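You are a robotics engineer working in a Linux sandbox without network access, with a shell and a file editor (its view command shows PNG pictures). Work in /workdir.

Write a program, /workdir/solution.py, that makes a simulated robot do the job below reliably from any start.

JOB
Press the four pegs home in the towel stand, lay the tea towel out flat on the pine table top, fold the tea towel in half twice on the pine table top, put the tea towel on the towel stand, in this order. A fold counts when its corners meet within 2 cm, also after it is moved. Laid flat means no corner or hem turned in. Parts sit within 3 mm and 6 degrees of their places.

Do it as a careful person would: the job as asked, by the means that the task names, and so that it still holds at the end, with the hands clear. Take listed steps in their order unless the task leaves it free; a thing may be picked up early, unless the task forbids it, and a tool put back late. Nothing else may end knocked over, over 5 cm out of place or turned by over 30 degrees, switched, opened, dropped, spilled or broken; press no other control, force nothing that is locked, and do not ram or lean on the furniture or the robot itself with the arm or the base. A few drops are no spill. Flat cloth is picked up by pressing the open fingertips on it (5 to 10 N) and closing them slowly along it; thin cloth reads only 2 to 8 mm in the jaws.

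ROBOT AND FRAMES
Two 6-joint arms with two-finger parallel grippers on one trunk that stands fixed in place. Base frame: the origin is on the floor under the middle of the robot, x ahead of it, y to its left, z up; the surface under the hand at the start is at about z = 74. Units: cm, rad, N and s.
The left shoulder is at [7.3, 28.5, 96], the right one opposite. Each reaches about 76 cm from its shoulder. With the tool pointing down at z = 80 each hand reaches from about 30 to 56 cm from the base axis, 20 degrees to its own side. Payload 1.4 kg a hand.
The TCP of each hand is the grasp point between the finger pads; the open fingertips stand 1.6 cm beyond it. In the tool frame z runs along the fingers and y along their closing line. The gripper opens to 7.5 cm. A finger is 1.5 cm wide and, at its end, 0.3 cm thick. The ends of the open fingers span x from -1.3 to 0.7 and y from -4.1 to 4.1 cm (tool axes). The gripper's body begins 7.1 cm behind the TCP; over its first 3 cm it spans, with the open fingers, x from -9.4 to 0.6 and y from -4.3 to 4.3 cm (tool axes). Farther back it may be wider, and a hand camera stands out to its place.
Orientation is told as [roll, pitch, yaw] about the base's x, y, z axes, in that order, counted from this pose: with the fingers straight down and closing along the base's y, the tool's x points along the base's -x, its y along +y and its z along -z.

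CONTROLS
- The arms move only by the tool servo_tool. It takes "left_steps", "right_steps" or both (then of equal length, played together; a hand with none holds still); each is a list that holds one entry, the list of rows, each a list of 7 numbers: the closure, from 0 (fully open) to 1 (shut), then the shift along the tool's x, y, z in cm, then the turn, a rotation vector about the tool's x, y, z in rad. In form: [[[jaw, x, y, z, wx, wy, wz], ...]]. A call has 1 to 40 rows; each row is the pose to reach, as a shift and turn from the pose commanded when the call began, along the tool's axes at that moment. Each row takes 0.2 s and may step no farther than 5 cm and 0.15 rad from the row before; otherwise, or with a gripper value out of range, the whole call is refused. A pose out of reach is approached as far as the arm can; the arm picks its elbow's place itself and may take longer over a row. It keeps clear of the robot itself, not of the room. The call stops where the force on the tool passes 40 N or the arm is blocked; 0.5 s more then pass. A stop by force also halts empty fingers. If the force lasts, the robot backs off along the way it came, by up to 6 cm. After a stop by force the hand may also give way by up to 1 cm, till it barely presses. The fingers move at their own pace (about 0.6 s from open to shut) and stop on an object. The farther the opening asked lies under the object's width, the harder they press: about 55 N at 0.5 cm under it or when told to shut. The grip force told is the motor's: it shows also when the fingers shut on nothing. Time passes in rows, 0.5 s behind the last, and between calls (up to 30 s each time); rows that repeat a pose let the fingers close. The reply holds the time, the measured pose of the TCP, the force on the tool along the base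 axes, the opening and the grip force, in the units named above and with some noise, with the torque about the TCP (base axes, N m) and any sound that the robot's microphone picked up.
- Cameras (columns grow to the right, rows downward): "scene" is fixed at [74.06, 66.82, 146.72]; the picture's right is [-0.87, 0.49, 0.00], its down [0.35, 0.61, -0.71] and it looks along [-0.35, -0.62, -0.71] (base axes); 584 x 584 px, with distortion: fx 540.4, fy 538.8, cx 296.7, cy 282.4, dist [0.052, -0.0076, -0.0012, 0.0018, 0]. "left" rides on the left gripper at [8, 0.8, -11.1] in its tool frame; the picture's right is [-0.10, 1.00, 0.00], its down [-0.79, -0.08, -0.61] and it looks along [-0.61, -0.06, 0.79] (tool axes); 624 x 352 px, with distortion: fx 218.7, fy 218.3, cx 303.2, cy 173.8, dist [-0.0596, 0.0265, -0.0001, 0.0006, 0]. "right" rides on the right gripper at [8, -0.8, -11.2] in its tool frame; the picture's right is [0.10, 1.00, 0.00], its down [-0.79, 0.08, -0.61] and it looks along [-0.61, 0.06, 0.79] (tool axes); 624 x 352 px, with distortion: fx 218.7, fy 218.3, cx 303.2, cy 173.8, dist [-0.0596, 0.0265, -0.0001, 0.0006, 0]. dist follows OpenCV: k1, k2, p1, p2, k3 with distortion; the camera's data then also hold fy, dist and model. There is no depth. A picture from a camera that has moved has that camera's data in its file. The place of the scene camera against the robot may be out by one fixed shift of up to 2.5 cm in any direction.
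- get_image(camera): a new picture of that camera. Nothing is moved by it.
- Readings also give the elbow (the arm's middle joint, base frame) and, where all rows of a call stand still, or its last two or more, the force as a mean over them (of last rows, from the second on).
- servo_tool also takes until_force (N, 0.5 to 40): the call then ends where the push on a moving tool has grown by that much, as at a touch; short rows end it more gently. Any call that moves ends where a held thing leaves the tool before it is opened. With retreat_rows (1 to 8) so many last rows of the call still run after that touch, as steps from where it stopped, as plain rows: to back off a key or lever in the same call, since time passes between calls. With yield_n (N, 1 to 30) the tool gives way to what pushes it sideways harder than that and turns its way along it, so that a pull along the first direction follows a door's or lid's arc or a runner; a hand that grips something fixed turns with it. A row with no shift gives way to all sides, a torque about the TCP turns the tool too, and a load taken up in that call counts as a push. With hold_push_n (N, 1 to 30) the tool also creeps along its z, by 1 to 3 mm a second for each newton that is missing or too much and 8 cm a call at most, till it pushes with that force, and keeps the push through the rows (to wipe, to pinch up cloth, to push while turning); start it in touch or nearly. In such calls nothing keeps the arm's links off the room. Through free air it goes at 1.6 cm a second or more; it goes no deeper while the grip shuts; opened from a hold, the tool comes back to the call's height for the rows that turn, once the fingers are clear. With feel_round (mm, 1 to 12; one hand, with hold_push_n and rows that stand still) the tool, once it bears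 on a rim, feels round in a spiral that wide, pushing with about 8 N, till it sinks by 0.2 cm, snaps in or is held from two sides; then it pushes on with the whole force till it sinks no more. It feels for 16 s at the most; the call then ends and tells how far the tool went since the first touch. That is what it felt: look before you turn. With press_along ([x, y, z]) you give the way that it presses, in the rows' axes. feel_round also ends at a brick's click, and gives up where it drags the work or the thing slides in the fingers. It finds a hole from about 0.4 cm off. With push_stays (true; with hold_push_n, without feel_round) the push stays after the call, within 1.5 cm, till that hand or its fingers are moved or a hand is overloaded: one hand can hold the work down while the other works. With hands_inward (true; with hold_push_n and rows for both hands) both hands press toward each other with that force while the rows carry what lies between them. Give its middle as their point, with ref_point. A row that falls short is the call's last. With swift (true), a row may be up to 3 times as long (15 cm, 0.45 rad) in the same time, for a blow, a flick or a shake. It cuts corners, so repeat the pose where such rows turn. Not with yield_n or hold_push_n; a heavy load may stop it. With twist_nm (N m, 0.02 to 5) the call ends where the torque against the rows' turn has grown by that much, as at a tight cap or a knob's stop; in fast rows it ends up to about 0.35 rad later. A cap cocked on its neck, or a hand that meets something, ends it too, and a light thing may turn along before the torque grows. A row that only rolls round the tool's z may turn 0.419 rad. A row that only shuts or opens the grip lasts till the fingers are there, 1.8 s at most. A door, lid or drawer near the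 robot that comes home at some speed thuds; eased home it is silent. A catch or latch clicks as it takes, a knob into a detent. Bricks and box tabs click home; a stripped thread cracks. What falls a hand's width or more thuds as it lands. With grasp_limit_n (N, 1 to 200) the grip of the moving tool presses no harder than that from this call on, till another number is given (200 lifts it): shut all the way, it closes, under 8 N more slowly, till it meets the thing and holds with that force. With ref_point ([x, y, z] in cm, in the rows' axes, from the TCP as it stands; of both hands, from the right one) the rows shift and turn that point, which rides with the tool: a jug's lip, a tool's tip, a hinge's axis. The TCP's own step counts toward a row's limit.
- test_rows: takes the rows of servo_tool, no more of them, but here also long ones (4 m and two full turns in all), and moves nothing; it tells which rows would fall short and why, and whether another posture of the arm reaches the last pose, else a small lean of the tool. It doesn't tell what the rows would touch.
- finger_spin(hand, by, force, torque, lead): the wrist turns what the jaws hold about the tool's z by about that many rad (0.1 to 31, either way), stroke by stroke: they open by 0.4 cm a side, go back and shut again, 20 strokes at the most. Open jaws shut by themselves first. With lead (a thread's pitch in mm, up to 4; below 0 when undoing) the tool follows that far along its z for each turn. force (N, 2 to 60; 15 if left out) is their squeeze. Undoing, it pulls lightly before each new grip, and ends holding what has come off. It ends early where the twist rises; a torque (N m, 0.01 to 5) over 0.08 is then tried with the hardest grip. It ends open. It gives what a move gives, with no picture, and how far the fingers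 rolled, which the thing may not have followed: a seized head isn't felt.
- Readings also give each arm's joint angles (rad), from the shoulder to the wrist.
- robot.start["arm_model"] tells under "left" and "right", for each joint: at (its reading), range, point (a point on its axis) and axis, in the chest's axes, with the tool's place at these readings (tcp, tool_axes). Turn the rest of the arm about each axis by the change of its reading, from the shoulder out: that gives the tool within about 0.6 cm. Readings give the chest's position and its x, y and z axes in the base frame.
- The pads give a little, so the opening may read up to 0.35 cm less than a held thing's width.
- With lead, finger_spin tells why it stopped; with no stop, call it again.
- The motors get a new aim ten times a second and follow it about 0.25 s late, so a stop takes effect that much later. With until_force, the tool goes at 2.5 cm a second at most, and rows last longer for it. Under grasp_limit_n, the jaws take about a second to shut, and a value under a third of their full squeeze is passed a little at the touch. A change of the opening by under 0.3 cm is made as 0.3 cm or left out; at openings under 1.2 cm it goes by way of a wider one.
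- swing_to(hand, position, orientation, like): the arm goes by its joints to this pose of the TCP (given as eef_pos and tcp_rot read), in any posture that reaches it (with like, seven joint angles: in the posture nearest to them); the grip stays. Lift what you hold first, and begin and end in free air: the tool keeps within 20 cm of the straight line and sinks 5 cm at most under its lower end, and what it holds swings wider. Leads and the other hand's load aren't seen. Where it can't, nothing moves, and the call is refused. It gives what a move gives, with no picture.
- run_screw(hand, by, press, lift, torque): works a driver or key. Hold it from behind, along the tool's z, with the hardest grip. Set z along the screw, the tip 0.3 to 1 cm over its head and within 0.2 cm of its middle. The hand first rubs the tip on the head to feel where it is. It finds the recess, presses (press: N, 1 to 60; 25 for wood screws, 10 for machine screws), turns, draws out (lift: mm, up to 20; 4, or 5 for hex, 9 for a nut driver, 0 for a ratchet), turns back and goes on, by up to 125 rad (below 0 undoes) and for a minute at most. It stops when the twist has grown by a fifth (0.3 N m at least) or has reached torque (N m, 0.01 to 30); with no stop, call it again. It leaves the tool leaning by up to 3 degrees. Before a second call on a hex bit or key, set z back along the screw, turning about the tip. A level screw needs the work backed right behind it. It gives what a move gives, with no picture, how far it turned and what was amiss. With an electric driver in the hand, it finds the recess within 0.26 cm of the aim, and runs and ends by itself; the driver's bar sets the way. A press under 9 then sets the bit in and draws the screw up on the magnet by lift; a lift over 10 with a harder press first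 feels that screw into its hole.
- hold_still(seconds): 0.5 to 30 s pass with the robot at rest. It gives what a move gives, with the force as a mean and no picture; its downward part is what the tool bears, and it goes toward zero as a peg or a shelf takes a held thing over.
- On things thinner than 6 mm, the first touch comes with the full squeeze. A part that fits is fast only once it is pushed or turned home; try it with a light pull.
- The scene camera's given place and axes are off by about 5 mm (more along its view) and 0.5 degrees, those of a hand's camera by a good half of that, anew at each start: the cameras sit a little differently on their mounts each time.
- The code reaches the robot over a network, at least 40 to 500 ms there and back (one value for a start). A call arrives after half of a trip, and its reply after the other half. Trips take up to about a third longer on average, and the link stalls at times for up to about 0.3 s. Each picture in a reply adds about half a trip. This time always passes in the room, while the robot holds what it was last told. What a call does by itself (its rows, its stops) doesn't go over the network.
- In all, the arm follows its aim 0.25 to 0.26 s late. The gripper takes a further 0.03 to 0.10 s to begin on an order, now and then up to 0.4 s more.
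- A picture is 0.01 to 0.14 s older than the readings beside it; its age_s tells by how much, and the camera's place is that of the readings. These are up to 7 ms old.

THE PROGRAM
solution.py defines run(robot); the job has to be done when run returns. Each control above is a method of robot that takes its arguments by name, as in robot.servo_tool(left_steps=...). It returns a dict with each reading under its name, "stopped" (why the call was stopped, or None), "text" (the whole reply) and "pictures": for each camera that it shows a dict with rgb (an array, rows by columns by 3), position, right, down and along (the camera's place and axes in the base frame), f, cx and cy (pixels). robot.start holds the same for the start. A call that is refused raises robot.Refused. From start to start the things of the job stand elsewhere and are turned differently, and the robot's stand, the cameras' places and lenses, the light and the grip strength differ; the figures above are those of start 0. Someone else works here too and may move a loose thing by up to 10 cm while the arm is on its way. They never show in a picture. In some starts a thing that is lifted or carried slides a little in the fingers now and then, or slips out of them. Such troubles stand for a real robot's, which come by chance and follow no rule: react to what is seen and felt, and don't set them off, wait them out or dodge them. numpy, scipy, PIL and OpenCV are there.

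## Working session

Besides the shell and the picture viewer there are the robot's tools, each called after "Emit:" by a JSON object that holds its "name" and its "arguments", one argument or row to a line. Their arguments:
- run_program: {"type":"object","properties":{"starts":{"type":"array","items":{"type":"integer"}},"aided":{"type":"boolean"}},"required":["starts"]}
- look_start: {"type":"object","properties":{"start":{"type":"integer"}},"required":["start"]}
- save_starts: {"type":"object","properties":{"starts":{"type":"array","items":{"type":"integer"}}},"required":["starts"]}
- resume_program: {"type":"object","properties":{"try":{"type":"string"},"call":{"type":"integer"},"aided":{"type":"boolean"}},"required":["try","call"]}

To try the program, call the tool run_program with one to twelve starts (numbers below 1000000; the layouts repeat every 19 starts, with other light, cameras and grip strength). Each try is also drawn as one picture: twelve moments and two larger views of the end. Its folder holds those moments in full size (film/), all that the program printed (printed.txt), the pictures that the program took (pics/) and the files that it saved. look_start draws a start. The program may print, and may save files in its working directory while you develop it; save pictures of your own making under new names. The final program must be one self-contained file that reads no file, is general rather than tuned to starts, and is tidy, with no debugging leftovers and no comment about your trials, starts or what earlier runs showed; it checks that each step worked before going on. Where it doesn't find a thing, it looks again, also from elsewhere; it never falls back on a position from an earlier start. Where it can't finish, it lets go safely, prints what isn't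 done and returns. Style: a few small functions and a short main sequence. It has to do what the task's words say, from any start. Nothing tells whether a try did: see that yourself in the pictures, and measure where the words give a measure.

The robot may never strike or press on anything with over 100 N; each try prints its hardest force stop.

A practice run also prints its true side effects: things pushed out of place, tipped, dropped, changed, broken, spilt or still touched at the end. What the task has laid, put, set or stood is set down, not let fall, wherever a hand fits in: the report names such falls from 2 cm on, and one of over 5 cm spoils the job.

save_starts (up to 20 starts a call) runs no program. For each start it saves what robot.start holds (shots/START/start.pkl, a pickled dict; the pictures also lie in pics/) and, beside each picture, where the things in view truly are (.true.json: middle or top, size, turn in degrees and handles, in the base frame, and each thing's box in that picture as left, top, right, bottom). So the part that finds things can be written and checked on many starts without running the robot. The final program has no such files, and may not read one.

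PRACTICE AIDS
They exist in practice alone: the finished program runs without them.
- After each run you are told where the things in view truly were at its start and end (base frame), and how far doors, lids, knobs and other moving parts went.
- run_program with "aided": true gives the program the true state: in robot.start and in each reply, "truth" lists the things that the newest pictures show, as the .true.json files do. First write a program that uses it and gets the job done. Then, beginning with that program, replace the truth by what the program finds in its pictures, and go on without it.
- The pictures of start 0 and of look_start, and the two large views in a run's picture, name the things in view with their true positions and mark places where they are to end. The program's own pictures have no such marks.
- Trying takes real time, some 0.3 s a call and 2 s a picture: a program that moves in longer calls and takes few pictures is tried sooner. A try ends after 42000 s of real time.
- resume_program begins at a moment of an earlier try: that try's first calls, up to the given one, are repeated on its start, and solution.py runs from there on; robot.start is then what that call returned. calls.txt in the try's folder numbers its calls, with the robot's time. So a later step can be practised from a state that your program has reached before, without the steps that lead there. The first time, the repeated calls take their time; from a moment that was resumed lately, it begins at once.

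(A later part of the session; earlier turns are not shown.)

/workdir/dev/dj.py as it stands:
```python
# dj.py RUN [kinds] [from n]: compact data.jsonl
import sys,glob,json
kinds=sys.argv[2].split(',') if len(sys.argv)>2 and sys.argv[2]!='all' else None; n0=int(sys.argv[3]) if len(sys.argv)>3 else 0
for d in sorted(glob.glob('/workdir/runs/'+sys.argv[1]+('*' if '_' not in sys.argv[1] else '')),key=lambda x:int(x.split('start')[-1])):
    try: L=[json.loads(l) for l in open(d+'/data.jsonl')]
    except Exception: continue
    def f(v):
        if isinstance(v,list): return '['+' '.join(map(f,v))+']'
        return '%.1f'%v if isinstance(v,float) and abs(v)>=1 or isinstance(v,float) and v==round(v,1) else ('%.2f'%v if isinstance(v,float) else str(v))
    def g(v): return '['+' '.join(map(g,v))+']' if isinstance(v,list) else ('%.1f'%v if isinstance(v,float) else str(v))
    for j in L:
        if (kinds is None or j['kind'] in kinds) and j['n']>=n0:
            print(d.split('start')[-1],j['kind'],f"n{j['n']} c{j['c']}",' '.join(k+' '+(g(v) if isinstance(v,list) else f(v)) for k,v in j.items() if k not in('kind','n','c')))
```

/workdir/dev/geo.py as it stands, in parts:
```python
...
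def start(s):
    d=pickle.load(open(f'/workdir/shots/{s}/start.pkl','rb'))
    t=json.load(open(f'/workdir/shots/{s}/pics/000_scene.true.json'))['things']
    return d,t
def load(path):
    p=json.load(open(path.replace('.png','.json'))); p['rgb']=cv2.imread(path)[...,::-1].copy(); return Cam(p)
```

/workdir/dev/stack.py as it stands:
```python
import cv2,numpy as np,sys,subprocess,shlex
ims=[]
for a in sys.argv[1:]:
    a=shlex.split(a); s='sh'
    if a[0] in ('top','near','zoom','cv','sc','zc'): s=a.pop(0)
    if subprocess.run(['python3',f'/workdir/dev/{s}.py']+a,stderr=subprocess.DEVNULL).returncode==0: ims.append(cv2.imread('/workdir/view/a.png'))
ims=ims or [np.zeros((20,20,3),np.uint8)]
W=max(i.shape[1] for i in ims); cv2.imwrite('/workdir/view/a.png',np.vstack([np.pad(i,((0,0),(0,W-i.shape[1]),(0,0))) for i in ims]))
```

```bash
cd /workdir; python3 dev/dj.py 108_start125 corner,face,reach,release,flop,fold1,iron1,fold2,iron2,end 100 | cut -c1-230;
```

```text
125 corner n103 c396 which A inward -35 found [31.6 -2.3] true [[-0.7 0.7 0.2]]
125 corner n106 c406 which A inward -56 found [27.7 -2.7] true [[-0.7 0.4 -0.2]]
125 face n108 c419 side left w 0.19 jaws [[1.4 -0.1 -2.0]] at [[-1.9 1.2 -0.2]] lean 37
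125 reach n108 c419 r [-0.3 -0.2]
125 corner n112 c435 which A inward -32 found [39.2 -2.3] true [[0.3 -0.0 0.1]]
125 corner n113 c438 which B inward 58 found [47.0 -34.6] true [[-0.4 -0.3 0.3]]
125 corner n116 c453 which B inward 58 found [48.5 -44.1] true [[-0.3 -0.3 0.2]]
125 corner n119 c462 which B inward 60 found [48.9 -46.3] true [[-0.4 -0.0 0.2]]
125 corner n122 c472 which B inward 62 found [48.7 -46.8] true [[-0.3 -0.2 0.1]]
125 face n124 c486 side right w 0.17 jaws [[-0.4 0.1 -1.9]] at [[-2.1 -0.3 0.1]] lean 37
125 reach n124 c486 r [-0.3 0.0]
125 corner n129 c498 which A inward -35 found [30.9 -2.3] true [[-0.6 0.6 0.1]]
125 corner n132 c508 which A inward -30 found [27.7 -2.4] true [[-0.4 0.8 0.0]]
125 face n134 c521 side left w 0.17 jaws [[1.2 -0.1 -1.5]] at [[-1.9 1.3 0.0]] lean 37
125 reach n134 c521 r [-0.3 -0.0]
125 corner n135 c527 which D inward 25 found [31.6 -7.5] true [[-0.2 0.7 0.1]]
125 corner n136 c529 which C inward 115 found [62.6 -17.9] true [[-1.1 0.1 0.1]]
125 corner n137 c533 which D inward 25 found [29.8 -7.6] true [[-0.1 0.6 0.1]]
125 corner n138 c535 which C inward 115 found [60.5 -19.1] true [[-1.0 0.1 0.1]]
125 corner n139 c538 which BC inward 114 found [59.9 -21.0] true [[3.3 -1.8 4.2] [-0.4 -0.5 0.1]]
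125 release n140 c544 side right which BC jaws [[-0.0 0.2 -2.2] [2.4 -3.5 -0.9]] at [[-1.1 0.1 3.7] [-3.9 -0.6 0.1]] h 1.8 miss [-0.0 0.2 -0.0] t 76 lean 35
125 release n141 c546 side left which AD jaws [[1.0 0.1 -1.3] [-0.7 -3.5 -0.2]] at [[-0.6 1.0 2.9] [-3.1 -0.8 0.1]] h 1.8 miss [0.0 -0.2 -0.1] t 22 lean 31
125 flop n143 c555 opened [[-0.2 -2.0 -0.7] [0.2 -1.1 -1.0] [0.0 -0.1 0.0] [0.2 0.0 0.0]] backed [[-0.7 -0.4 -1.6] [0.1 -0.7 -0.8] [0.0 0.0 0.0] [0.0 0.0 0.0]]
125 fold1 n144 c556 AD [0.4 -0.4 0.5] BC [1.2 0.1 1.8] D [29.9 -6.6 0.1] course 69.5
125 iron1 n145 c567 AD [0.1 -0.4 0.5] BC [1.2 0.1 1.8] top 2.0
125 corner n146 c570 which AD inward 24 found [29.9 -7.0] true [[0.4 0.2 0.6] [0.1 0.3 0.1]]
125 corner n149 c580 which AD inward 24 found [27.4 -7.1] true [[0.5 0.2 0.4] [0.1 0.4 -0.2]]
125 face n151 c598 side right w 0.24 jaws [[0.4 0.2 -2.0] [0.2 0.3 -1.5]] at [[-1.8 -0.6 0.4] [-2.1 -0.5 -0.2]] lean 28
125 reach n151 c598 r [-0.3 -0.2]
125 corner n152 c602 which K inward -56 found [37.3 9.8] true [[-0.2 -0.0 1.1]]
125 corner n156 c616 which BC inward 31 found [29.9 -8.4] true [[1.5 1.3 0.1] [0.1 0.5 0.1]]
125 corner n157 c618 which K inward -59 found [35.7 11.2] true [[-0.1 -0.2 0.1]]
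125 corner n158 c621 which ABCD inward 28 found [28.8 -7.2] true [[2.8 -2.6 5.9] [1.3 0.5 0.1] [-0.1 -0.2 0.0] [3.1 -2.5 5.3]]
125 release n159 c629 side right which ABCD jaws [[0.4 -0.0 -2.1] [-1.2 3.1 0.2] [-0.0 4.0 -0.4] [0.2 -0.0 -1.5]] at [[-1.2 -0.4 3.6] [-2.4 1.6 0.1] [-3.5 0.6 0.1] [-0.8 -0.2 3.1]] h 1.8 miss [0.1 0.2 0.0] t 7 lean 32
125 release n160 c631 side left which  jaws [] at [] h 1.8 miss [0.0 -0.1 -0.0] t -53 lean 26
125 flop n162 c640 opened [[-1.4 0.6 -1.7] [0.0 0.1 0.0] [0.0 0.1 -0.1] [-1.5 -0.4 -1.4]] backed [[-0.3 0.1 -1.3] [-0.1 0.1 0.0] [0.0 0.1 0.0] [-0.5 0.2 -1.3]]
125 fold2 n163 c641 miss [[0.6 -0.7 0.6] [0.3 0.7 0.1] [-0.3 -0.7 -0.1] [0.7 -1.2 0.3]] worst 2.0 S [28.2 -5.8 0.1] course -16.5 rim [[42.7 -13.7] [50.0 6.0] [35.1 11.5] [27.8 -6.4]]
125 corner n165 c645 which ABCD inward 28 found [28.3 -7.4] true [[0.7 0.5 0.6] [1.4 1.7 0.1] [0.0 1.1 0.0] [0.4 -0.0 0.4]]
125 iron2 n166 c653 at [[0.6 -0.7 0.5] [1.4 0.6 0.1] [0.0 0.0 0.0] [0.3 -1.1 0.4]] w0 2.0 w1 2.0 top 2.8
125 corner n168 c657 which ABCD inward 28 found [28.0 -7.2] true [[0.7 0.5 0.5] [1.6 1.8 0.1] [0.2 1.2 0.0] [0.5 0.1 0.4]]
125 corner n171 c668 which ABCD inward 28 found [26.9 -6.8] true [[0.6 0.4 0.5] [1.6 1.6 -0.2] [0.2 1.1 -0.4] [0.5 -0.1 0.3]]
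125 corner n174 c678 which ABCD inward 28 found [27.7 -6.8] true [[0.7 0.5 0.5] [1.7 1.6 0.1] [0.3 1.1 0.0] [0.5 -0.0 0.4]]
125 face n176 c692 side left w 0.31 jaws [[0.4 0.1 -1.8] [1.6 -3.4 1.1] [1.0 -0.1 -1.8] [-0.2 -0.1 -1.6]] at [[-1.3 0.2 0.5] [-0.7 1.5 0.1] [-1.9 0.7 0.0] [-1.4 -0.4 0.4]] lean 37
125 reach n176 c692 r [-0.4 -0.1]
125 release n177 c697 side left which ACD jaws [[0.1 0.1 -2.2] [0.6 -0.1 -2.2] [-0.5 -0.0 -2.1]] at [[-1.4 0.1 5.1] [-1.5 0.6 5.0] [-1.4 -0.5 5.0]] h 3.4 miss [15.1 41.5 1.9] t 2 lean 42
125 flop n179 c704 opened [[0.1 -0.4 -0.3] [0.0 0.0 0.0] [-0.3 -0.1 -0.3] [0.1 -0.3 -0.2]] backed [[-1.0 0.0 -2.5] [0.0 0.0 0.0] [-1.2 -0.1 -2.9] [-1.2 -0.1 -2.5]]
125 corner n181 c708 which ACD inward 3 found [41.3 36.1] true [[0.5 -0.1 2.3] [-0.1 0.7 1.8] [0.3 -0.5 2.3]]
125 iron1 n182 c716 AD [0.4 0.1 0.2] BC [11.0 -22.4 -0.4] top 5.5 rimz [2.9 5.0 1.8 1.8]
125 end n183 c718 miss [[-5.8 0.3 0.3] [18.3 -1.3 -0.5] [-6.6 1.1 -0.1] [-5.9 -0.1 0.1]] worst 25.0 centre [3.8 0.9 0.9] open 0.31
```

```bash
cd /workdir; sed -n '527,546p' runs/108_start124/calls.txt | cut -c1-200; python3 dev/stack.py "108_start124 133,134,135,136,137,139 400 full"; python3 - <<'E'
import pickle,glob,numpy as np
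np.set_printoptions(precision=2,suppress=True)
for n in (133,134,135):
    d=pickle.load(open(glob.glob(f'/workdir/runs/108_start124/v{n}_*')[0],'rb')); print(n,d['clock'],d['q'],d['pose'][0],d['width'])
import sys
s=pickle.load(open('/workdir/shots/0/start.pkl','rb')); print(s['arm_model']['left']['range'])
E
grep -h "out of reach" runs/10[5-8]_start*/log.txt | cut -c1-220 | head -30
```

```text
527 819.3 s servo_tool
528 820.6 s hold_still
529 821.0 s get_image
530 822.5 s hold_still
531 822.8 s get_image
532 824.7 s servo_tool
533 826.1 s servo_tool
534 827.5 s hold_still
535 827.9 s get_image
536 829.4 s servo_tool
537 832.0 s servo_tool
538 835.0 s servo_tool
539 836.2 s swing_to
540 838.9 s servo_tool
541 842.4 s servo_tool
542 843.5 s swing_to
543 843.8 s get_image
544 844.3 s get_image
545 849.6 s servo_tool
546 851.6 s servo_tool
133 820.6 [0.028, 1.379, 0.0, 0.511, 0.916, 0.913, -0.38] [ 62.27 -19.48  76.94] 0.12
134 822.5 [1.155, 0.942, 0.0, 1.375, 0.712, 2.138, 0.009] [32.6  -4.75 77.23] 0.16
135 827.5 [0.007, 1.354, 0.0, 0.545, 0.787, 0.949, -0.414] [ 65.16 -21.21  77.5 ] 2.12
[[-2.58309, 3.01942], [-1.53589, 2.05949], [0.0, 0.0], [0.03491, 3.05433], [-1.53589, 1.53589], [0.03491, 3.10669], [-2.05949, 2.05949]]
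 635.8 c500 p126   !! left hand out of reach, approached as far as the arm can row 3 (row 3: the arm would meet the other arm; short by 1.3 cm and 0.017 rad)
 636.6 c501 p126   !! left hand out of reach, approached as far as the arm can row 1 (row 1: the arm would meet the other arm; short by 2.1 cm and 0.017 rad)
 637.4 c502 p126   !! left hand out of reach, approached as far as the arm can row 1 (row 1: the arm would meet the other arm; short by 2.1 cm and 0.017 rad)
 638.2 c503 p126   !! left hand out of reach, approached as far as the arm can row 1 (row 1: the arm would meet the other arm; short by 4.2 cm and 0.035 rad)
<run_path>.Trouble: left hand out of reach, approached as far as the arm can: row 1 (row 1: the arm would meet the other arm; short by 4.2 cm and 0.035 rad)
 656.1 c449 p114   !! right hand out of reach, approached as far as the arm can row 1 (row 1: the arm can't take that pose from this posture; short by 0.0 cm and 0.07 rad)
 408.0 c270 p69   !! left hand out of reach, approached as far as the arm can row 1 (row 1: the arm is stretched; short by 0.6 cm and 0.0 rad)
 409.0 c271 p69   !! left hand out of reach, approached as far as the arm can row 1 (row 1: the arm is stretched; short by 1.8 cm and 0.035 rad)
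 410.1 c272 p69   !! left hand out of reach, approached as far as the arm can row 1 (row 1: the arm is stretched; short by 1.6 cm and 0.017 rad)
 411.1 c273 p69   !! left hand out of reach, approached as far as the arm can row 1 (row 1: the arm is stretched; short by 2.2 cm and 0.017 rad)
<run_path>.Trouble: left hand out of reach, approached as far as the arm can: row 1 (row 1: the arm is stretched; short by 2.2 cm and 0.017 rad)
 708.5 c471 p117   !! right hand out of reach, approached as far as the arm can row 1 (row 1: the arm can't take that pose from this posture; short by 0.0 cm and 0.105 rad)
 824.7 c532 p134   !! left hand out of reach, approached as far as the arm can row 1 (row 1: the arm can't take that pose from this posture; short by 0.0 cm and 0.07 rad)
```

View /workdir/view/a.png

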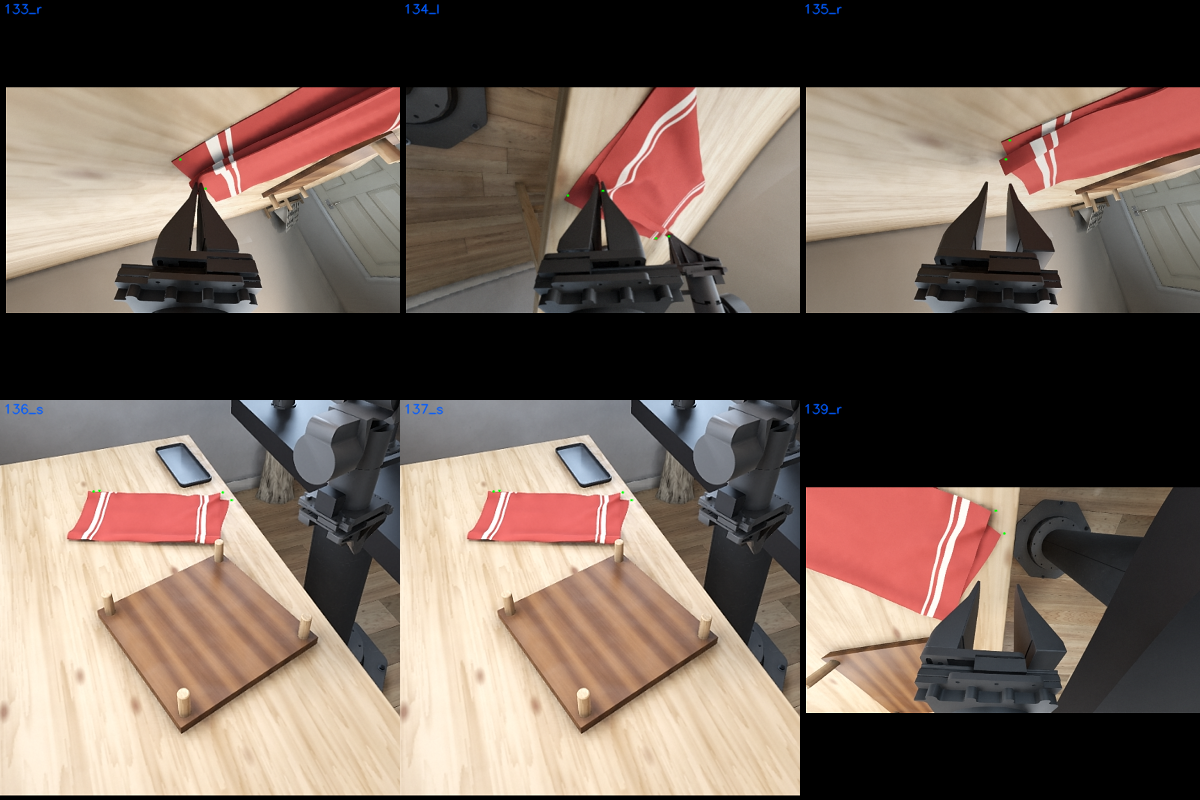

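```bash
cd /workdir; grep -l "can't take that pose" runs/*/log.txt | tail; for f in $(grep -l "can't take that pose" runs/10[0-8]*/log.txt); do echo $f; grep -B2 -A2 "can't take that pose" $f | cut -c1-200; done; head -5 runs/108_start124/calls.txt; grep -h "!!" runs/10[3-8]_start*/log.txt | grep -v "snap None" | sed 's/^ *[0-9.]* c[0-9]* p[0-9]* *//' | cut -c1-110 | sed 's/[0-9.]\+/N/g' | sort | uniq -c | sort -rn
```

```text
runs/090_start10/log.txt
runs/090_start12/log.txt
runs/099_start64/log.txt
runs/103_start76/log.txt
runs/103_start77/log.txt
runs/103_start78/log.txt
runs/103_start80/log.txt
runs/107_start111/log.txt
runs/108_start122/log.txt
runs/108_start124/log.txt
runs/103_start76/log.txt
 416.1 c252 p67 room [29.76, -9.47, 74.0] [48.0, -45.32, 74.0]
 463.8 c279 p75 edge grip right 1 1.87 76.97 60
 470.4 c289 p75   !! right hand out of reach, approached as far as the arm can row 4 (row 4: the arm can't take that pose from this posture; short by 1.1 cm and 0.07 rad)
 471.6 c290 p75   !! right hand out of reach, approached as far as the arm can row 1 (row 1: the arm can't take that pose from this posture; short by 0.7 cm and 0.035 rad)
 472.9 c291 p75   !! right hand out of reach, approached as far as the arm can row 1 (row 1: the arm can't take that pose from this posture; short by 1.3 cm and 0.052 rad)
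 474.1 c292 p75   !! right hand out of reach, approached as far as the arm can row 1 (row 1: the arm can't take that pose from this posture; short by 0.6 cm and 0.017 rad)
 476.2 c295 p77 Traceback (most recent call last):
  File "solution.py", line 1312, in run
--
  File "solution.py", line 552, in move
    raise Trouble(why)
<run_path>.Trouble: right hand out of reach, approached as far as the arm can: row 1 (row 1: the arm can't take that pose from this posture; short by 0.6 cm and 0.017 rad)

runs/103_start77/log.txt
 367.6 c250 p67 room [29.64, -7.5, 74.0] [48.0, -45.03, 74.0]
 412.4 c279 p75 edge grip right 1 1.65 80.62 60
 439.3 c303 p75   !! right hand out of reach, approached as far as the arm can row 6 (row 6: the arm can't take that pose from this posture; short by 0.4 cm and 0.0 rad)
 442.2 c307 p77 Traceback (most recent call last):
  File "solution.py", line 1312, in run
runs/103_start78/log.txt
 310.4 c253 p67 room [28.81, -7.5, 74.0] [48.0, -44.78, 74.0]
 358.0 c291 p77 edge grip right 1 1.4 75.86 60
 360.1 c301 p77   !! right hand out of reach, approached as far as the arm can row 3 (row 3: the arm can't take that pose from this posture; short by 1.2 cm and 0.087 rad)
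 360.8 c302 p77   !! right hand out of reach, approached as far as the arm can row 1 (row 1: the arm can't take that pose from this posture; short by 0.6 cm and 0.052 rad)
 361.6 c303 p77   !! right hand out of reach, approached as far as the arm can row 1 (row 1: the arm can't take that pose from this posture; short by 0.7 cm and 0.035 rad)
 362.4 c304 p77   !! right hand out of reach, approached as far as the arm can row 1 (row 1: the arm can't take that pose from this posture; short by 0.9 cm and 0.07 rad)
 363.6 c307 p79 Traceback (most recent call last):
  File "solution.py", line 1312, in run
--
  File "solution.py", line 552, in move
    raise Trouble(why)
<run_path>.Trouble: right hand out of reach, approached as far as the arm can: row 1 (row 1: the arm can't take that pose from this posture; short by 0.9 cm and 0.07 rad)

runs/103_start80/log.txt
 324.0 c254 p69 room [29.7, -8.65, 74.0] [48.0, -45.04, 74.0]
 361.5 c282 p77 edge grip right 1 1.73 75.32 60
 364.2 c292 p77   !! right hand out of reach, approached as far as the arm can row 4 (row 4: the arm can't take that pose from this posture; short by 1.2 cm and 0.087 rad)
 365.2 c293 p77   !! right hand out of reach, approached as far as the arm can row 2 (row 2: the arm can't take that pose from this posture; short by 1.1 cm and 0.035 rad)
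 366.0 c294 p77   !! right hand out of reach, approached as far as the arm can row 1 (row 1: the arm can't take that pose from this posture; short by 1.0 cm and 0.052 rad)
 366.8 c295 p77   !! right hand out of reach, approached as far as the arm can row 1 (row 1: the arm can't take that pose from this posture; short by 1.5 cm and 0.035 rad)
 368.1 c298 p79 Traceback (most recent call last):
  File "solution.py", line 1312, in run
--
  File "solution.py", line 552, in move
    raise Trouble(why)
<run_path>.Trouble: right hand out of reach, approached as far as the arm can: row 1 (row 1: the arm can't take that pose from this posture; short by 1.5 cm and 0.035 rad)

runs/107_start111/log.txt
 590.8 c409 p105 edge grip left 1.88 -27.75 0
 645.8 c440 p112 close look True 0.17 -0.24
 656.1 c449 p114   !! right hand out of reach, approached as far as the arm can row 1 (row 1: the arm can't take that pose from this posture; short by 0.0 cm and 0.07 rad)
 715.7 c484 p122 edge grip right 2.05 25.76 0
 749.3 c512 p128 span 17.0
runs/108_start122/log.txt
 636.6 c427 p108 edge grip left 2.06 -34.05 0
 696.4 c461 p115 close look True -0.28 0.26
 708.5 c471 p117   !! right hand out of reach, approached as far as the arm can row 1 (row 1: the arm can't take that pose from this posture; short by 0.0 cm and 0.105 rad)
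 771.7 c508 p125 edge grip right 2.32 25.31 0
 808.7 c532 p129   width [0.79, 0.26] [0.2, 0.26] 40.8 37.4
runs/108_start124/log.txt
 791.0 c512 p129   width [0.16, 0.16] [0.16, 0.12] 54.4 55.6
 810.8 c521 p132 close look True -1.15 -0.29
 824.7 c532 p134   !! left hand out of reach, approached as far as the arm can row 1 (row 1: the arm can't take that pose from this posture; short by 0.0 cm and 0.07 rad)
 889.7 c568 p142 edge grip right 1.82 25.73 0
 929.0 c593 p146   width [0.72, 0.24] [0.16, 0.24] 52.2 54.7
1 2.1 s servo_tool
2 2.4 s get_image
3 6.1 s servo_tool
4 7.5 s hold_still
5 7.8 s get_image
     15 !! right hand out of reach, approached as far as the arm can row N (row N: the arm can't take that pose from t
      8 !! servo_tool None stopped in row N (left hand): the held thing left the tool; the commanded pose is now the m
      4 !! left hand out of reach, approached as far as the arm can row N (row N: the arm would meet the other arm; sh
      4 !! left hand out of reach, approached as far as the arm can row N (row N: the arm is stretched; short by N c
      3 !! servo_tool snap stopped in row N (left hand): the force on the tool passed its limit at N N (the readings 
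      1 !! servo_tool None stopped in row N (left hand): the force on the tool passed its limit at N N (the readings 
      1 !! left hand out of reach, approached as far as the arm can row N (row N: the arm can't take that pose from th
```

```bash
cd /workdir; grep -H "left the tool" runs/10[3-8]_start*/log.txt runs/09[5-9]_start*/log.txt | cut -c1-150; grep -H "RETRY" runs/10[3-8]_start*/log.txt | cut -c1-130; grep -v fit runs/108_start120/log.txt | cut -c1-210 | sed -n '28,75p'
```

```text
runs/103_start74/log.txt: 687.7 c518 p130   !! servo_tool None stopped in row 4 (left hand): the held thing left the tool; the commanded pose is now t
runs/105_start85/log.txt: 836.4 c512 p127   !! servo_tool None stopped in row 4 (left hand): the held thing left the tool; the commanded pose is now t
runs/105_start88/log.txt: 699.5 c507 p126   !! servo_tool None stopped in row 4 (left hand): the held thing left the tool; the commanded pose is now t
runs/106_start104/log.txt: 808.0 c611 p150   !! servo_tool None stopped in row 4 (left hand): the held thing left the tool; the commanded pose is now 
runs/107_start109/log.txt: 632.5 c505 p125   !! servo_tool None stopped in row 4 (left hand): the held thing left the tool; the commanded pose is now 
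runs/107_start117/log.txt: 719.1 c503 p126   !! servo_tool None stopped in row 4 (left hand): the held thing left the tool; the commanded pose is now 
runs/108_start119/log.txt: 687.3 c523 p127   !! servo_tool None stopped in row 4 (left hand): the held thing left the tool; the commanded pose is now 
runs/108_start120/log.txt: 214.7 c155 p40   !! servo_tool None stopped in row 9 (left hand): the held thing left the tool; the commanded pose is now t
runs/099_start59/log.txt: 650.1 c419 p109   !! servo_tool None stopped in row 4 (left hand): the held thing left the tool; the commanded pose is now t
runs/099_start62/log.txt: 381.4 c293 p80   !! servo_tool None stopped in row 4 (left hand): the held thing left the tool; the commanded pose is now th
runs/099_start63/log.txt: 406.3 c293 p79   !! servo_tool None stopped in row 11 (left hand): the held thing left the tool; the commanded pose is now t
runs/103_start72/log.txt: 183.5 c109 p28 RETRY the peg did not go into its hole
runs/103_start72/log.txt: 243.6 c151 p38 RETRY the peg is not in the fingers
runs/103_start72/log.txt: 273.4 c171 p43 RETRY the peg is not in the fingers
runs/103_start72/log.txt: 303.7 c191 p48 RETRY the peg is not in the fingers
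runs/103_start72/log.txt: 333.5 c211 p53 RETRY the peg is not in the fingers
runs/103_start82/log.txt: 222.1 c162 p43 RETRY the peg is not in the fingers
runs/103_start82/log.txt: 282.3 c207 p54 RETRY the peg is not in the fingers
runs/103_start82/log.txt: 308.2 c227 p59 RETRY no peg is to be seen
runs/103_start82/log.txt: 333.1 c247 p64 RETRY no peg is to be seen
runs/103_start82/log.txt: 357.9 c267 p69 RETRY no peg is to be seen
runs/105_start91/log.txt: 120.0 c84 p22 RETRY the peg did not go into its hole
runs/105_start91/log.txt: 137.4 c96 p25 RETRY the peg is no longer where it was
runs/105_start91/log.txt: 163.3 c116 p30 RETRY the peg is not in the fingers
runs/105_start91/log.txt: 181.3 c128 p33 RETRY the peg is no longer where it was
runs/105_start91/log.txt: 199.2 c140 p36 RETRY the peg is no longer where it was
runs/106_start104/log.txt: 133.7 c95 p27 RETRY the peg did not go into its hole
runs/106_start110/log.txt: 146.1 c87 p23 RETRY the peg did not go into its hole
runs/106_start110/log.txt: 277.3 c168 p44 RETRY the peg is no longer where it was
runs/106_start110/log.txt: 305.1 c184 p48 RETRY the peg is no longer where it was
runs/106_start110/log.txt: 332.6 c200 p52 RETRY the peg is no longer where it was
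runs/106_start110/log.txt: 360.6 c216 p56 RETRY the peg is no longer where it was
runs/106_start99/log.txt:  57.0 c43 p12 RETRY the peg is no longer where it was
runs/106_start99/log.txt:  80.2 c59 p16 RETRY the peg is no longer where it was
runs/106_start99/log.txt: 260.6 c198 p50 RETRY the peg is no longer where it was
runs/106_start99/log.txt: 283.6 c214 p54 RETRY the peg is no longer where it was
runs/107_start115/log.txt: 623.6 c506 p127 RETRY scoop 0.19
runs/107_start115/log.txt: 771.2 c626 p157 RETRY scoop 0.32
runs/107_start115/log.txt: 831.9 c688 p172 RETRY scoop 0.0
runs/107_start115/log.txt: 891.8 c748 p187 RETRY scoop 0.0
runs/107_start129/log.txt: 796.9 c568 p143 RETRY scoop 0.27
runs/108_start120/log.txt: 218.1 c158 p41 RETRY the peg is not in the fingers
runs/108_start120/log.txt: 352.4 c254 p64 RETRY the peg is not in the fingers
runs/108_start120/log.txt: 393.5 c283 p70 RETRY the peg is not in the fingers
runs/108_start120/log.txt: 434.4 c312 p76 RETRY the peg is not in the fingers
runs/108_start120/log.txt: 476.4 c342 p82 RETRY the peg is not in the fingers
runs/108_start125/log.txt: 163.3 c93 p27 RETRY the peg did not go into its hole
 251.4 c183 p47 peg seen 0.16 0.1 5 [true [36.0, -35.1, 77.4] tilt 0 inhand [0.4, 0.5, 5.2] tohole ]
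 263.4 c191 p48 carried 1.65 [true [39.9, -4.7, 80.2] tilt 1 inhand [-0.0, -0.1, 1.1] tohole ]
 278.6 c202 p51 peg seen 2.11 -1.09 24 [true [40.0, -4.5, 77.0] tilt 0 inhand [3.1, 0.5, 4.1] tohole ]
 284.6 c207 p52 held [1.99, -0.15, 3.61] 24 [true [39.7, -4.5, 80.4] tilt 2 inhand [1.8, 0.4, 0.4] tohole ]
 296.7 c216 p55 peck [-0.64, -0.02, 0.0] foot [0.83, 0.08, -0.28] hole [0.19, 0.07, -0.28] land [-0.03, 0.24, -0.24] 1.48 [true [61.3, 20.4, 78.7] tilt 1 inhand [1.6, 0.3, 0.3] tohole [-0.5, 0.04]]
 301.5 c219 p56 peck [0.16, 0.27, 0.0] foot [0.05, -0.12, -0.24] hole [0.21, 0.15, -0.24] land [-0.17, 0.06, -0.24] 1.48 [true [60.5, 20.2, 78.7] tilt 1 inhand [1.6, 0.3, 0.2] tohole [0.3, 0.24]]
 306.1 c222 p57 peck [0.1, -0.01, 0.0] foot [0.19, 0.15, -0.58] hole [0.29, 0.14, -0.58] land [-0.17, 0.2, -0.58] 1.48 [true [60.6, 20.4, 78.4] tilt 1 inhand [1.6, 0.2, 0.2] tohole [0.2, 0.04]]
 308.3 c223 p57   !! servo_tool snap None
 309.8 c224 p57 press 13 -1.51 -1.08
 314.1 c228 p58 DONE [true [60.6, 20.3, 77.5] tilt 1 inhand [2.7, -0.6, 6.5] tohole [-0.03, -0.05]]
 342.6 c249 p64 peg seen 0.9 -0.2 5 [true [47.7, 9.9, 74.9] tilt 90 inhand [7.5, 46.6, 6.7] tohole ]
 352.4 c254 p64 RETRY the peg is not in the fingers
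 383.8 c278 p70 peg seen 0.74 -0.26 5 [true [47.7, 9.9, 74.9] tilt 90 inhand [7.6, 46.5, 6.7] tohole ]
 393.5 c283 p70 RETRY the peg is not in the fingers
 424.7 c307 p76 peg seen 0.73 -0.21 5 [true [47.7, 9.9, 74.9] tilt 90 inhand [7.2, 46.3, 6.6] tohole ]
 434.4 c312 p76 RETRY the peg is not in the fingers
 465.7 c336 p82 peg seen 0.74 -0.18 5 [true [47.7, 9.9, 74.9] tilt 90 inhand [7.7, 46.4, 6.6] tohole ]
 476.4 c342 p82 RETRY the peg is not in the fingers
 482.1 c346 p82 Traceback (most recent call last):
  File "solution.py", line 1341, in run
    (experiment if 'experiment' in globals() else _run)(Spy(robot))
    ~~~~~~~~~~~~~~~~~~~~~~~~~~~~~~~~~~~~~~~~~~~~~~~~~~~^^^^^^^^^^^^
  File "solution.py", line 1300, in run
    press_pegs(cell)
    ~~~~~~~~~~^^^^^^
  File "solution.py", line 837, in press_pegs
    foot = fetch_peg(cell) if foot is None else foot
           ~~~~~~~~~^^^^^^
  File "solution.py", line 734, in fetch_peg
    stand_peg(right, drop, 5)
    ~~~~~~~~~^^^^^^^^^^^^^^^^
  File "solution.py", line 701, in stand_peg
    arm.move(carrying(arm, drop, RELAY + 3 * UP, tilt))
             ~~~~~~~~^^^^^^^^^^^^^^^^^^^^^^^^^^^^^^^^^
  File "solution.py", line 694, in carrying
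    raise Trouble("the peg is not in the fingers")
<run_path>.Trouble: the peg is not in the fingers
```

```bash
cd /workdir; grep -v fit runs/108_start120/log.txt | cut -c1-210 | sed -n '19,28p'; grep -H "peg seen" runs/10[78]_start*/log.txt | awk '{ $1=""; print }' | sed 's/.*peg seen//' | awk '$3>5' | cut -c1-100 | sort -k3 -n | awk '{printf "%s %s %s %s%s%s %s%s%s | ", $1,$2,$3,$5,$6,$7,$11,$12,$13; if (NR%2==0) print ""}' | tail -48; grep -H " held" runs/10[78]_start*/log.txt | grep -v "!!" | sed 's/.*held//' | awk '{print $4, $1,$2,$3, $10, $12,$13,$14}' | sort -n | awk '{printf "%s | ", $0; if (NR%3==0) print ""}'
```

```text
 162.8 c116 p31   !! servo_tool snap None
 164.1 c117 p31 press 22 -1.53 -1.17
 168.2 c121 p32 DONE [true [39.1, 47.4, 77.5] tilt 1 inhand [1.4, -0.2, 7.7] tohole [-0.1, -0.04]]
 179.9 c131 p35 peg seen 0.17 0.0 5 [true [36.0, -29.9, 77.4] tilt 0 inhand [0.0, 0.2, 5.2] tohole ]
 190.4 c138 p36 carried 1.67 [true [39.7, -4.3, 80.1] tilt 1 inhand [0.1, 0.0, 1.3] tohole ]
 205.5 c149 p39 peg seen 1.75 -0.92 24 [true [39.8, -4.2, 77.0] tilt 0 inhand [3.0, 0.6, 4.0] tohole ]
 211.4 c154 p40 held [1.1, -0.3, 3.94] 24 [true [39.5, -4.3, 80.3] tilt 1 inhand [0.9, 0.3, 0.8] tohole ]
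 214.7 c155 p40   !! servo_tool None stopped in row 9 (left hand): the held thing left the tool; the commanded pose is now the measured one
 218.1 c158 p41 RETRY the peg is not in the fingers
 251.4 c183 p47 peg seen 0.16 0.1 5 [true [36.0, -35.1, 77.4] tilt 0 inhand [0.4, 0.5, 5.2] tohole ]
0.15 -0.64 10 [39.7,-4.1,77.0] [0.9,0.2,4.9] | 0.21 -0.61 10 [39.9,-4.2,77.0] [0.9,0.4,5.1] | 
0.23 -0.44 10 [40.0,-4.2,77.0] [0.4,0.1,5.3] | 0.27 -0.37 10 [40.1,-4.1,77.0] [0.6,0.2,5.2] | 
0.29 -0.48 10 [40.0,-3.9,77.0] [0.5,0.4,5.2] | 0.31 -0.36 10 [40.1,-3.9,77.0] [0.7,0.3,5.1] | 
0.33 -0.3 10 [40.0,-3.7,77.0] [1.0,0.8,5.2] | 0.38 -0.67 10 [39.7,-4.0,77.0] [1.1,0.1,5.1] | 
0.39 -0.8 10 [39.6,-4.3,77.0] [1.1,0.3,4.8] | 0.47 -0.29 10 [40.1,-3.9,77.0] [0.8,0.0,5.0] | 
0.47 0.2 10 [40.1,-3.9,77.0] [0.9,-0.2,5.2] | 0.5 -0.47 10 [39.9,-4.1,77.0] [0.5,0.1,5.1] | 
0.52 0.52 10 [40.3,-3.9,77.0] [0.8,-0.1,5.4] | 0.53 -0.87 10 [39.7,-4.3,77.0] [1.2,0.3,5.1] | 
0.54 -0.28 10 [39.9,-3.7,77.0] [0.8,-0.0,5.0] | 0.55 0.74 10 [40.7,-3.6,77.0] [0.6,0.4,5.0] | 
0.56 -0.74 10 [39.7,-4.4,77.0] [0.9,0.0,5.1] | 0.57 0.52 10 [40.6,-3.6,77.0] [0.8,0.4,5.2] | 
0.6 -0.25 10 [40.1,-3.9,77.0] [0.9,0.2,5.0] | 0.62 -0.56 10 [40.1,-4.1,77.0] [0.9,0.2,5.3] | 
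0.65 -0.22 10 [40.4,-4.1,77.0] [1.0,0.1,4.9] | 0.66 -1.01 10 [39.8,-4.4,77.0] [0.6,0.3,5.0] | 
0.69 -0.14 10 [40.1,-4.1,77.0] [0.9,0.1,5.0] | 0.71 -0.22 10 [40.3,-4.1,77.0] [0.8,0.3,5.4] | 
0.72 -0.43 10 [39.9,-4.2,77.0] [1.4,-0.1,5.2] | 0.72 -0.58 10 [40.2,-4.0,77.0] [1.1,0.5,5.2] | 
0.79 -0.37 10 [40.3,-4.2,77.0] [0.8,0.2,5.0] | 0.79 -0.94 10 [39.9,-4.5,77.0] [0.8,0.4,5.0] | 
0.8 -0.55 10 [39.6,-4.1,77.0] [1.3,-0.1,5.0] | 0.82 -0.64 10 [39.8,-4.2,77.0] [1.2,0.2,4.9] | 
0.86 -0.6 10 [40.3,-4.3,77.0] [0.7,0.5,5.1] | 0.87 -0.63 10 [40.1,-4.3,77.0] [0.9,0.5,5.2] | 
0.88 -0.43 10 [40.3,-4.3,77.0] [0.9,0.4,5.1] | 0.92 -0.85 10 [40.0,-4.4,77.0] [0.9,0.4,5.0] | 
0.96 -0.96 10 [40.0,-4.5,77.0] [0.8,0.7,4.9] | 0.97 -1.04 10 [40.0,-4.6,77.0] [1.1,0.5,5.0] | 
1.01 -0.4 10 [40.0,-4.1,77.0] [1.3,0.2,4.8] | 1.04 -0.26 10 [40.3,-4.1,77.0] [1.0,0.3,4.8] | 
1.13 -0.63 10 [39.7,-4.4,77.0] [0.9,-0.4,4.6] | 1.15 -0.5 10 [40.0,-4.2,77.0] [1.2,-0.0,4.9] | 
1.15 0.24 10 [40.6,-3.8,77.0] [1.3,0.5,4.9] | 1.22 -0.74 10 [39.9,-4.1,77.0] [1.5,0.5,4.8] | 
1.24 -0.69 10 [40.0,-4.4,77.0] [1.2,0.4,4.9] | 1.67 0.25 10 [40.6,-4.0,77.0] [1.8,0.5,4.9] | 
1.72 0.12 10 [40.6,-4.1,77.0] [1.6,0.2,4.7] | 0.72 -0.12 16 [40.3,-4.0,77.0] [1.4,0.2,4.9] | 
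0.68 -0.28 20 [40.1,-4.1,77.0] [2.1,0.2,4.5] | 0.88 -0.69 20 [39.8,-4.3,77.0] [1.8,-0.0,4.7] | 
0.4 -0.5 22 [39.9,-4.0,77.0] [2.2,0.2,4.7] | 0.46 -0.32 22 [40.2,-4.1,77.0] [1.9,0.2,4.7] | 
0.74 -0.29 22 [40.4,-4.2,77.0] [1.9,0.3,4.7] | 0.61 -0.71 24 [40.0,-4.2,77.0] [2.3,0.7,4.3] | 
0.84 -0.32 24 [40.0,-4.3,77.0] [2.4,-0.2,4.4] | 1.07 0.04 24 [40.4,-3.9,77.0] [2.5,0.2,4.3] | 
1.75 -0.92 24 [39.8,-4.2,77.0] [3.0,0.6,4.0] | 2.11 -1.09 24 [40.0,-4.5,77.0] [3.1,0.5,4.1] | 
0.33 -0.73 26 [39.6,-4.4,77.0] [2.4,0.4,4.2] | 0.32 -0.56 28 [40.0,-4.3,77.0] [2.1,0.3,4.5] | 
0.44 -0.41 28 [40.2,-4.2,77.0] [2.2,0.3,4.4] | 0.58 0.56 28 [40.5,-3.6,77.0] [2.4,0.3,4.2] | 
0.83 -0.79 28 [40.0,-4.3,77.0] [2.7,0.3,4.4] | 0.9 -0.91 28 [39.9,-4.5,77.0] [2.4,0.6,4.1] | 
1.04 -0.94 28 [40.1,-4.5,77.0] [2.7,0.4,4.3] | 1.07 -0.6 28 [40.2,-4.2,77.0] [2.6,0.5,4.1] | 
1.51 0.42 28 [40.5,-3.9,77.0] [2.7,0.3,3.9] | 0.33 -0.55 30 [40.1,-4.1,77.0] [2.3,0.4,4.5] | 
0.67 -0.26 30 [40.4,-4.2,77.0] [2.6,0.4,4.3] | 0.76 -0.48 30 [39.9,-4.1,77.0] [3.0,0.2,4.2] | 
-0.0 0.03 32 [40.2,-3.9,77.0] [2.2,0.2,4.5] | -0.03 -0.0 32 [40.2,-4.0,77.0] [2.4,0.1,4.5] | 
0.21 -0.62 32 [39.8,-4.1,77.0] [2.9,0.5,4.1] | 0.29 -0.19 32 [40.0,-3.6,77.0] [2.9,0.3,4.1] | 
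0.58 0.1 32 [40.1,-3.9,77.0] [3.0,0.0,4.1] | 0.63 -0.88 32 [39.9,-4.3,77.0] [2.7,0.2,3.9] | 
0.79 -0.68 32 [39.8,-4.2,77.0] [2.8,0.4,3.9] | 1.16 -0.47 32 [39.6,-4.2,77.0] [3.1,0.2,3.6] | 
1.6 -0.67 32 [39.8,-4.3,77.0] [3.1,0.2,3.8] | 0.21 -0.45 34 [39.9,-4.0,77.0] [3.2,0.2,4.1] | 
0.29 -0.97 34 [39.5,-4.3,77.0] [2.8,0.4,4.1] | 0.7 0.15 34 [40.1,-4.0,77.0] [2.9,-0.1,3.9] | 
2.43 -0.83 34 [39.9,-4.1,77.0] [3.4,0.6,3.3] | 0.37 -0.45 36 [40.0,-4.1,77.0] [2.9,0.3,4.0] | 
0.41 -0.23 36 [40.0,-4.1,77.0] [3.5,-0.0,3.9] | 0.78 -0.24 36 [40.2,-4.0,77.0] [3.3,0.3,3.6] | 
1.06 -0.72 36 [40.2,-4.2,77.0] [3.1,0.7,3.6] | 1.28 -0.5 36 [39.7,-4.3,77.0] [3.6,-0.3,3.4] | 
0.12 -0.48 38 [40.1,-4.3,77.0] [3.1,0.1,3.9] | 0.19 -0.5 38 [40.1,-4.0,77.0] [2.8,0.2,4.0] | 
0.21 -0.83 40 [39.6,-4.4,77.0] [3.0,0.0,3.7] | 0.22 -0.17 40 [40.1,-3.7,77.0] [3.5,0.3,3.8] | 
0.71 -0.9 40 [40.0,-4.3,77.0] [3.2,0.4,3.6] | 0.86 -0.56 40 [39.9,-4.1,77.0] [3.1,0.3,3.4] | 
-0.01 0.36 42 [39.5,-3.5,77.0] [4.3,0.2,3.1] | 1.65 0.41 42 [40.6,-4.1,77.0] [3.9,-0.0,2.6] | 
0.51 0.52 46 [40.5,-3.6,77.0] [3.7,0.3,3.6] | 10 [-0.01, -0.07, 4.18] 1 [-0.1, 0.4, 1.2] | 10 [-0.12, -0.03, 4.05] 1 [0.4, 0.1, 1.0] | 10 [0.07, -0.15, 4.17] 1 [0.2, 0.2, 1.2] | 
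10 [0.09, -0.15, 4.08] 0 [-0.0, 0.2, 1.1] | 10 [0.1, 0.04, 4.32] 1 [0.1, 0.0, 1.3] | 10 [0.12, 0.04, 4.18] 0 [-0.1, 0.5, 1.2] | 
10 [0.12, 0.47, 4.14] 2 [-0.3, 0.6, 1.2] | 10 [0.19, -0.05, 4.36] 1 [0.2, 0.3, 1.3] | 10 [0.19, -0.1, 4.3] 2 [0.1, 0.2, 1.3] | 
10 [0.19, 0.05, 4.03] 1 [0.1, 0.3, 1.0] | 10 [0.2, -0.04, 4.13] 1 [-0.0, 0.4, 1.2] | 10 [0.2, 0.07, 4.26] 1 [0.5, 0.4, 1.2] | 
10 [0.2, 0.13, 4.37] 1 [0.5, 0.4, 1.3] | 10 [0.23, -0.19, 4.19] 1 [0.5, 0.1, 1.1] | 10 [0.24, -0.0, 4.03] 1 [0.2, 0.1, 1.0] | 
10 [0.25, -0.1, 4.19] 1 [0.1, 0.5, 1.3] | 10 [0.26, -0.07, 4.15] 1 [0.1, 0.4, 1.2] | 10 [0.27, -0.22, 4.26] 1 [0.5, -0.0, 1.2] | 
10 [0.28, -0.03, 4.25] 1 [0.3, 0.3, 1.2] | 10 [0.28, -0.13, 4.29] 1 [-0.0, 0.4, 1.3] | 10 [0.29, -0.22, 4.5] 1 [0.2, 0.3, 1.5] | 
10 [0.29, 0.43, 4.24] 1 [-0.2, 0.5, 1.3] | 10 [0.3, 0.04, 4.26] 1 [0.2, 0.3, 1.3] | 10 [0.31, -0.01, 3.98] 1 [0.2, 0.4, 1.0] | 
10 [0.31, 0.28, 4.0] 1 [0.1, 0.4, 1.1] | 10 [0.32, -0.02, 4.19] 1 [0.1, 0.4, 1.2] | 10 [0.32, 0.11, 4.29] 1 [-0.2, 0.4, 1.4] | 
10 [0.33, 0.02, 4.4] 2 [0.8, 0.2, 1.3] | 10 [0.34, -0.09, 4.26] 1 [0.1, 0.6, 1.3] | 10 [0.34, -0.1, 4.12] 0 [0.4, 0.2, 1.1] | 
10 [0.36, -0.1, 4.15] 1 [0.3, 0.3, 1.2] | 10 [0.36, 0.15, 4.22] 1 [-0.1, 0.5, 1.3] | 10 [0.38, -0.07, 4.08] 1 [0.5, 0.1, 1.0] | 
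10 [0.39, 0.27, 4.24] 1 [0.1, 0.6, 1.2] | 10 [0.41, 0.23, 4.07] 2 [0.1, 0.4, 1.1] | 10 [0.44, 0.08, 4.15] 2 [0.6, 0.1, 1.0] | 
10 [0.45, -0.12, 4.0] 1 [0.3, 0.4, 1.0] | 10 [0.46, 0.18, 4.18] 1 [0.1, 0.1, 1.2] | 10 [0.47, 0.26, 4.03] 1 [0.1, 0.5, 1.1] | 
10 [0.49, 0.07, 4.22] 1 [0.2, 0.1, 1.3] | 10 [0.51, 0.02, 4.23] 1 [0.7, -0.0, 1.2] | 10 [0.52, 0.07, 4.18] 1 [0.4, 0.3, 1.2] | 
10 [0.53, 0.29, 4.11] 1 [0.2, 0.3, 1.1] | 10 [0.56, -0.03, 4.21] 1 [0.6, 0.3, 1.2] | 10 [0.57, -0.3, 4.33] 1 [0.9, 0.3, 1.3] | 
10 [0.65, -0.09, 4.22] 1 [0.4, 0.5, 1.3] | 10 [0.7, 0.38, 4.21] 1 [0.3, 0.1, 1.2] | 16 [0.93, 0.15, 4.17] 1 [0.3, 0.4, 1.3] | 
20 [0.79, -0.09, 3.99] 1 [0.4, 0.2, 1.0] | 20 [0.85, 0.01, 3.97] 1 [0.5, 0.1, 0.8] | 22 [0.56, -0.15, 4.23] 2 [0.1, 0.2, 1.3] | 
22 [0.63, -0.16, 4.03] 1 [-0.0, 0.2, 1.1] | 22 [0.99, -0.17, 4.17] 1 [0.4, 0.3, 1.1] | 24 [0.41, -0.11, 3.76] 0 [-0.1, 0.3, 0.8] | 
24 [0.68, -0.04, 3.98] 1 [0.1, 0.1, 1.0] | 24 [0.9, -0.16, 3.92] 1 [0.5, 0.1, 0.9] | 24 [1.1, -0.3, 3.94] 1 [0.9, 0.3, 0.8] | 
24 [1.99, -0.15, 3.61] 2 [1.8, 0.4, 0.4] | 26 [1.03, 0.06, 3.88] 1 [0.1, 0.1, 0.9] | 28 [0.75, -0.02, 4.23] 1 [0.5, 0.0, 0.9] | 
28 [0.98, -0.15, 3.93] 0 [0.0, 0.6, 1.0] | 28 [1.01, -0.1, 3.97] 1 [0.1, 0.2, 1.1] | 28 [1.17, -0.0, 3.95] 1 [0.3, 0.5, 1.1] | 
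28 [1.22, -0.02, 3.94] 2 [0.4, 0.5, 1.1] | 28 [1.38, -0.04, 3.88] 1 [0.4, 0.5, 1.1] | 28 [1.49, 0.14, 3.92] 1 [0.3, 0.4, 1.2] | 
28 [1.65, 0.11, 3.83] 1 [0.4, 0.1, 1.1] | 30 [1.12, -0.05, 4.18] 1 [0.2, 0.2, 1.2] | 30 [1.15, -0.04, 4.02] 1 [0.3, 0.5, 1.1] | 
30 [1.21, -0.04, 3.96] 1 [0.5, 0.3, 0.9] | 32 [1.08, 0.09, 4.04] 1 [0.5, 0.3, 0.9] | 32 [1.45, -0.02, 3.86] 1 [0.8, -0.1, 0.8] | 
32 [1.45, 0.41, 3.78] 2 [0.2, 0.6, 1.0] | 32 [1.48, -0.08, 3.75] 1 [0.5, 0.5, 0.9] | 32 [1.49, 0.05, 3.72] 1 [0.4, 0.5, 1.0] | 
32 [1.52, 0.45, 3.86] 2 [0.2, 0.5, 1.1] | 32 [1.54, -0.04, 3.75] 1 [0.8, 0.2, 0.7] | 32 [1.7, 0.25, 3.86] 1 [0.6, 0.5, 1.0] | 
32 [1.82, 0.4, 3.45] 1 [0.5, 0.3, 0.8] | 34 [1.45, -0.02, 3.75] 1 [0.5, 0.2, 0.9] | 34 [1.65, 0.4, 3.53] 1 [0.3, 0.1, 0.9] | 
34 [1.84, 0.28, 3.77] 2 [0.6, 0.6, 0.9] | 34 [2.67, -0.05, 2.93] 3 [2.2, 0.4, -0.3] | 36 [1.28, -0.03, 3.81] 0 [0.5, 0.1, 0.7] | 
36 [1.33, -0.1, 3.96] 1 [0.4, 0.1, 1.0] | 36 [1.38, -0.03, 3.8] 1 [0.1, 0.5, 1.1] | 36 [1.63, -0.0, 3.77] 1 [0.5, 0.1, 1.0] | 
36 [2.27, 0.16, 3.53] 1 [0.7, 0.3, 1.1] | 38 [1.44, 0.1, 3.72] 1 [-0.1, 0.4, 1.0] | 38 [1.54, -0.06, 3.97] 1 [0.4, 0.4, 1.1] | 
40 [1.64, 0.04, 3.66] 1 [0.4, 0.3, 0.8] | 40 [1.66, 0.01, 3.85] 1 [0.6, 0.4, 0.9] | 40 [1.79, -0.16, 3.77] 1 [0.5, 0.5, 1.0] | 
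40 [1.84, 0.04, 3.51] 1 [0.4, 0.5, 0.8] | 42 [1.65, -0.06, 3.77] 1 [1.3, -0.1, 0.1] | 42 [1.75, 0.01, 3.68] 1 [0.5, 0.2, 0.9] | 
46 [2.55, 0.14, 3.03] 1 [0.5, 0.1, 0.8] | 
```

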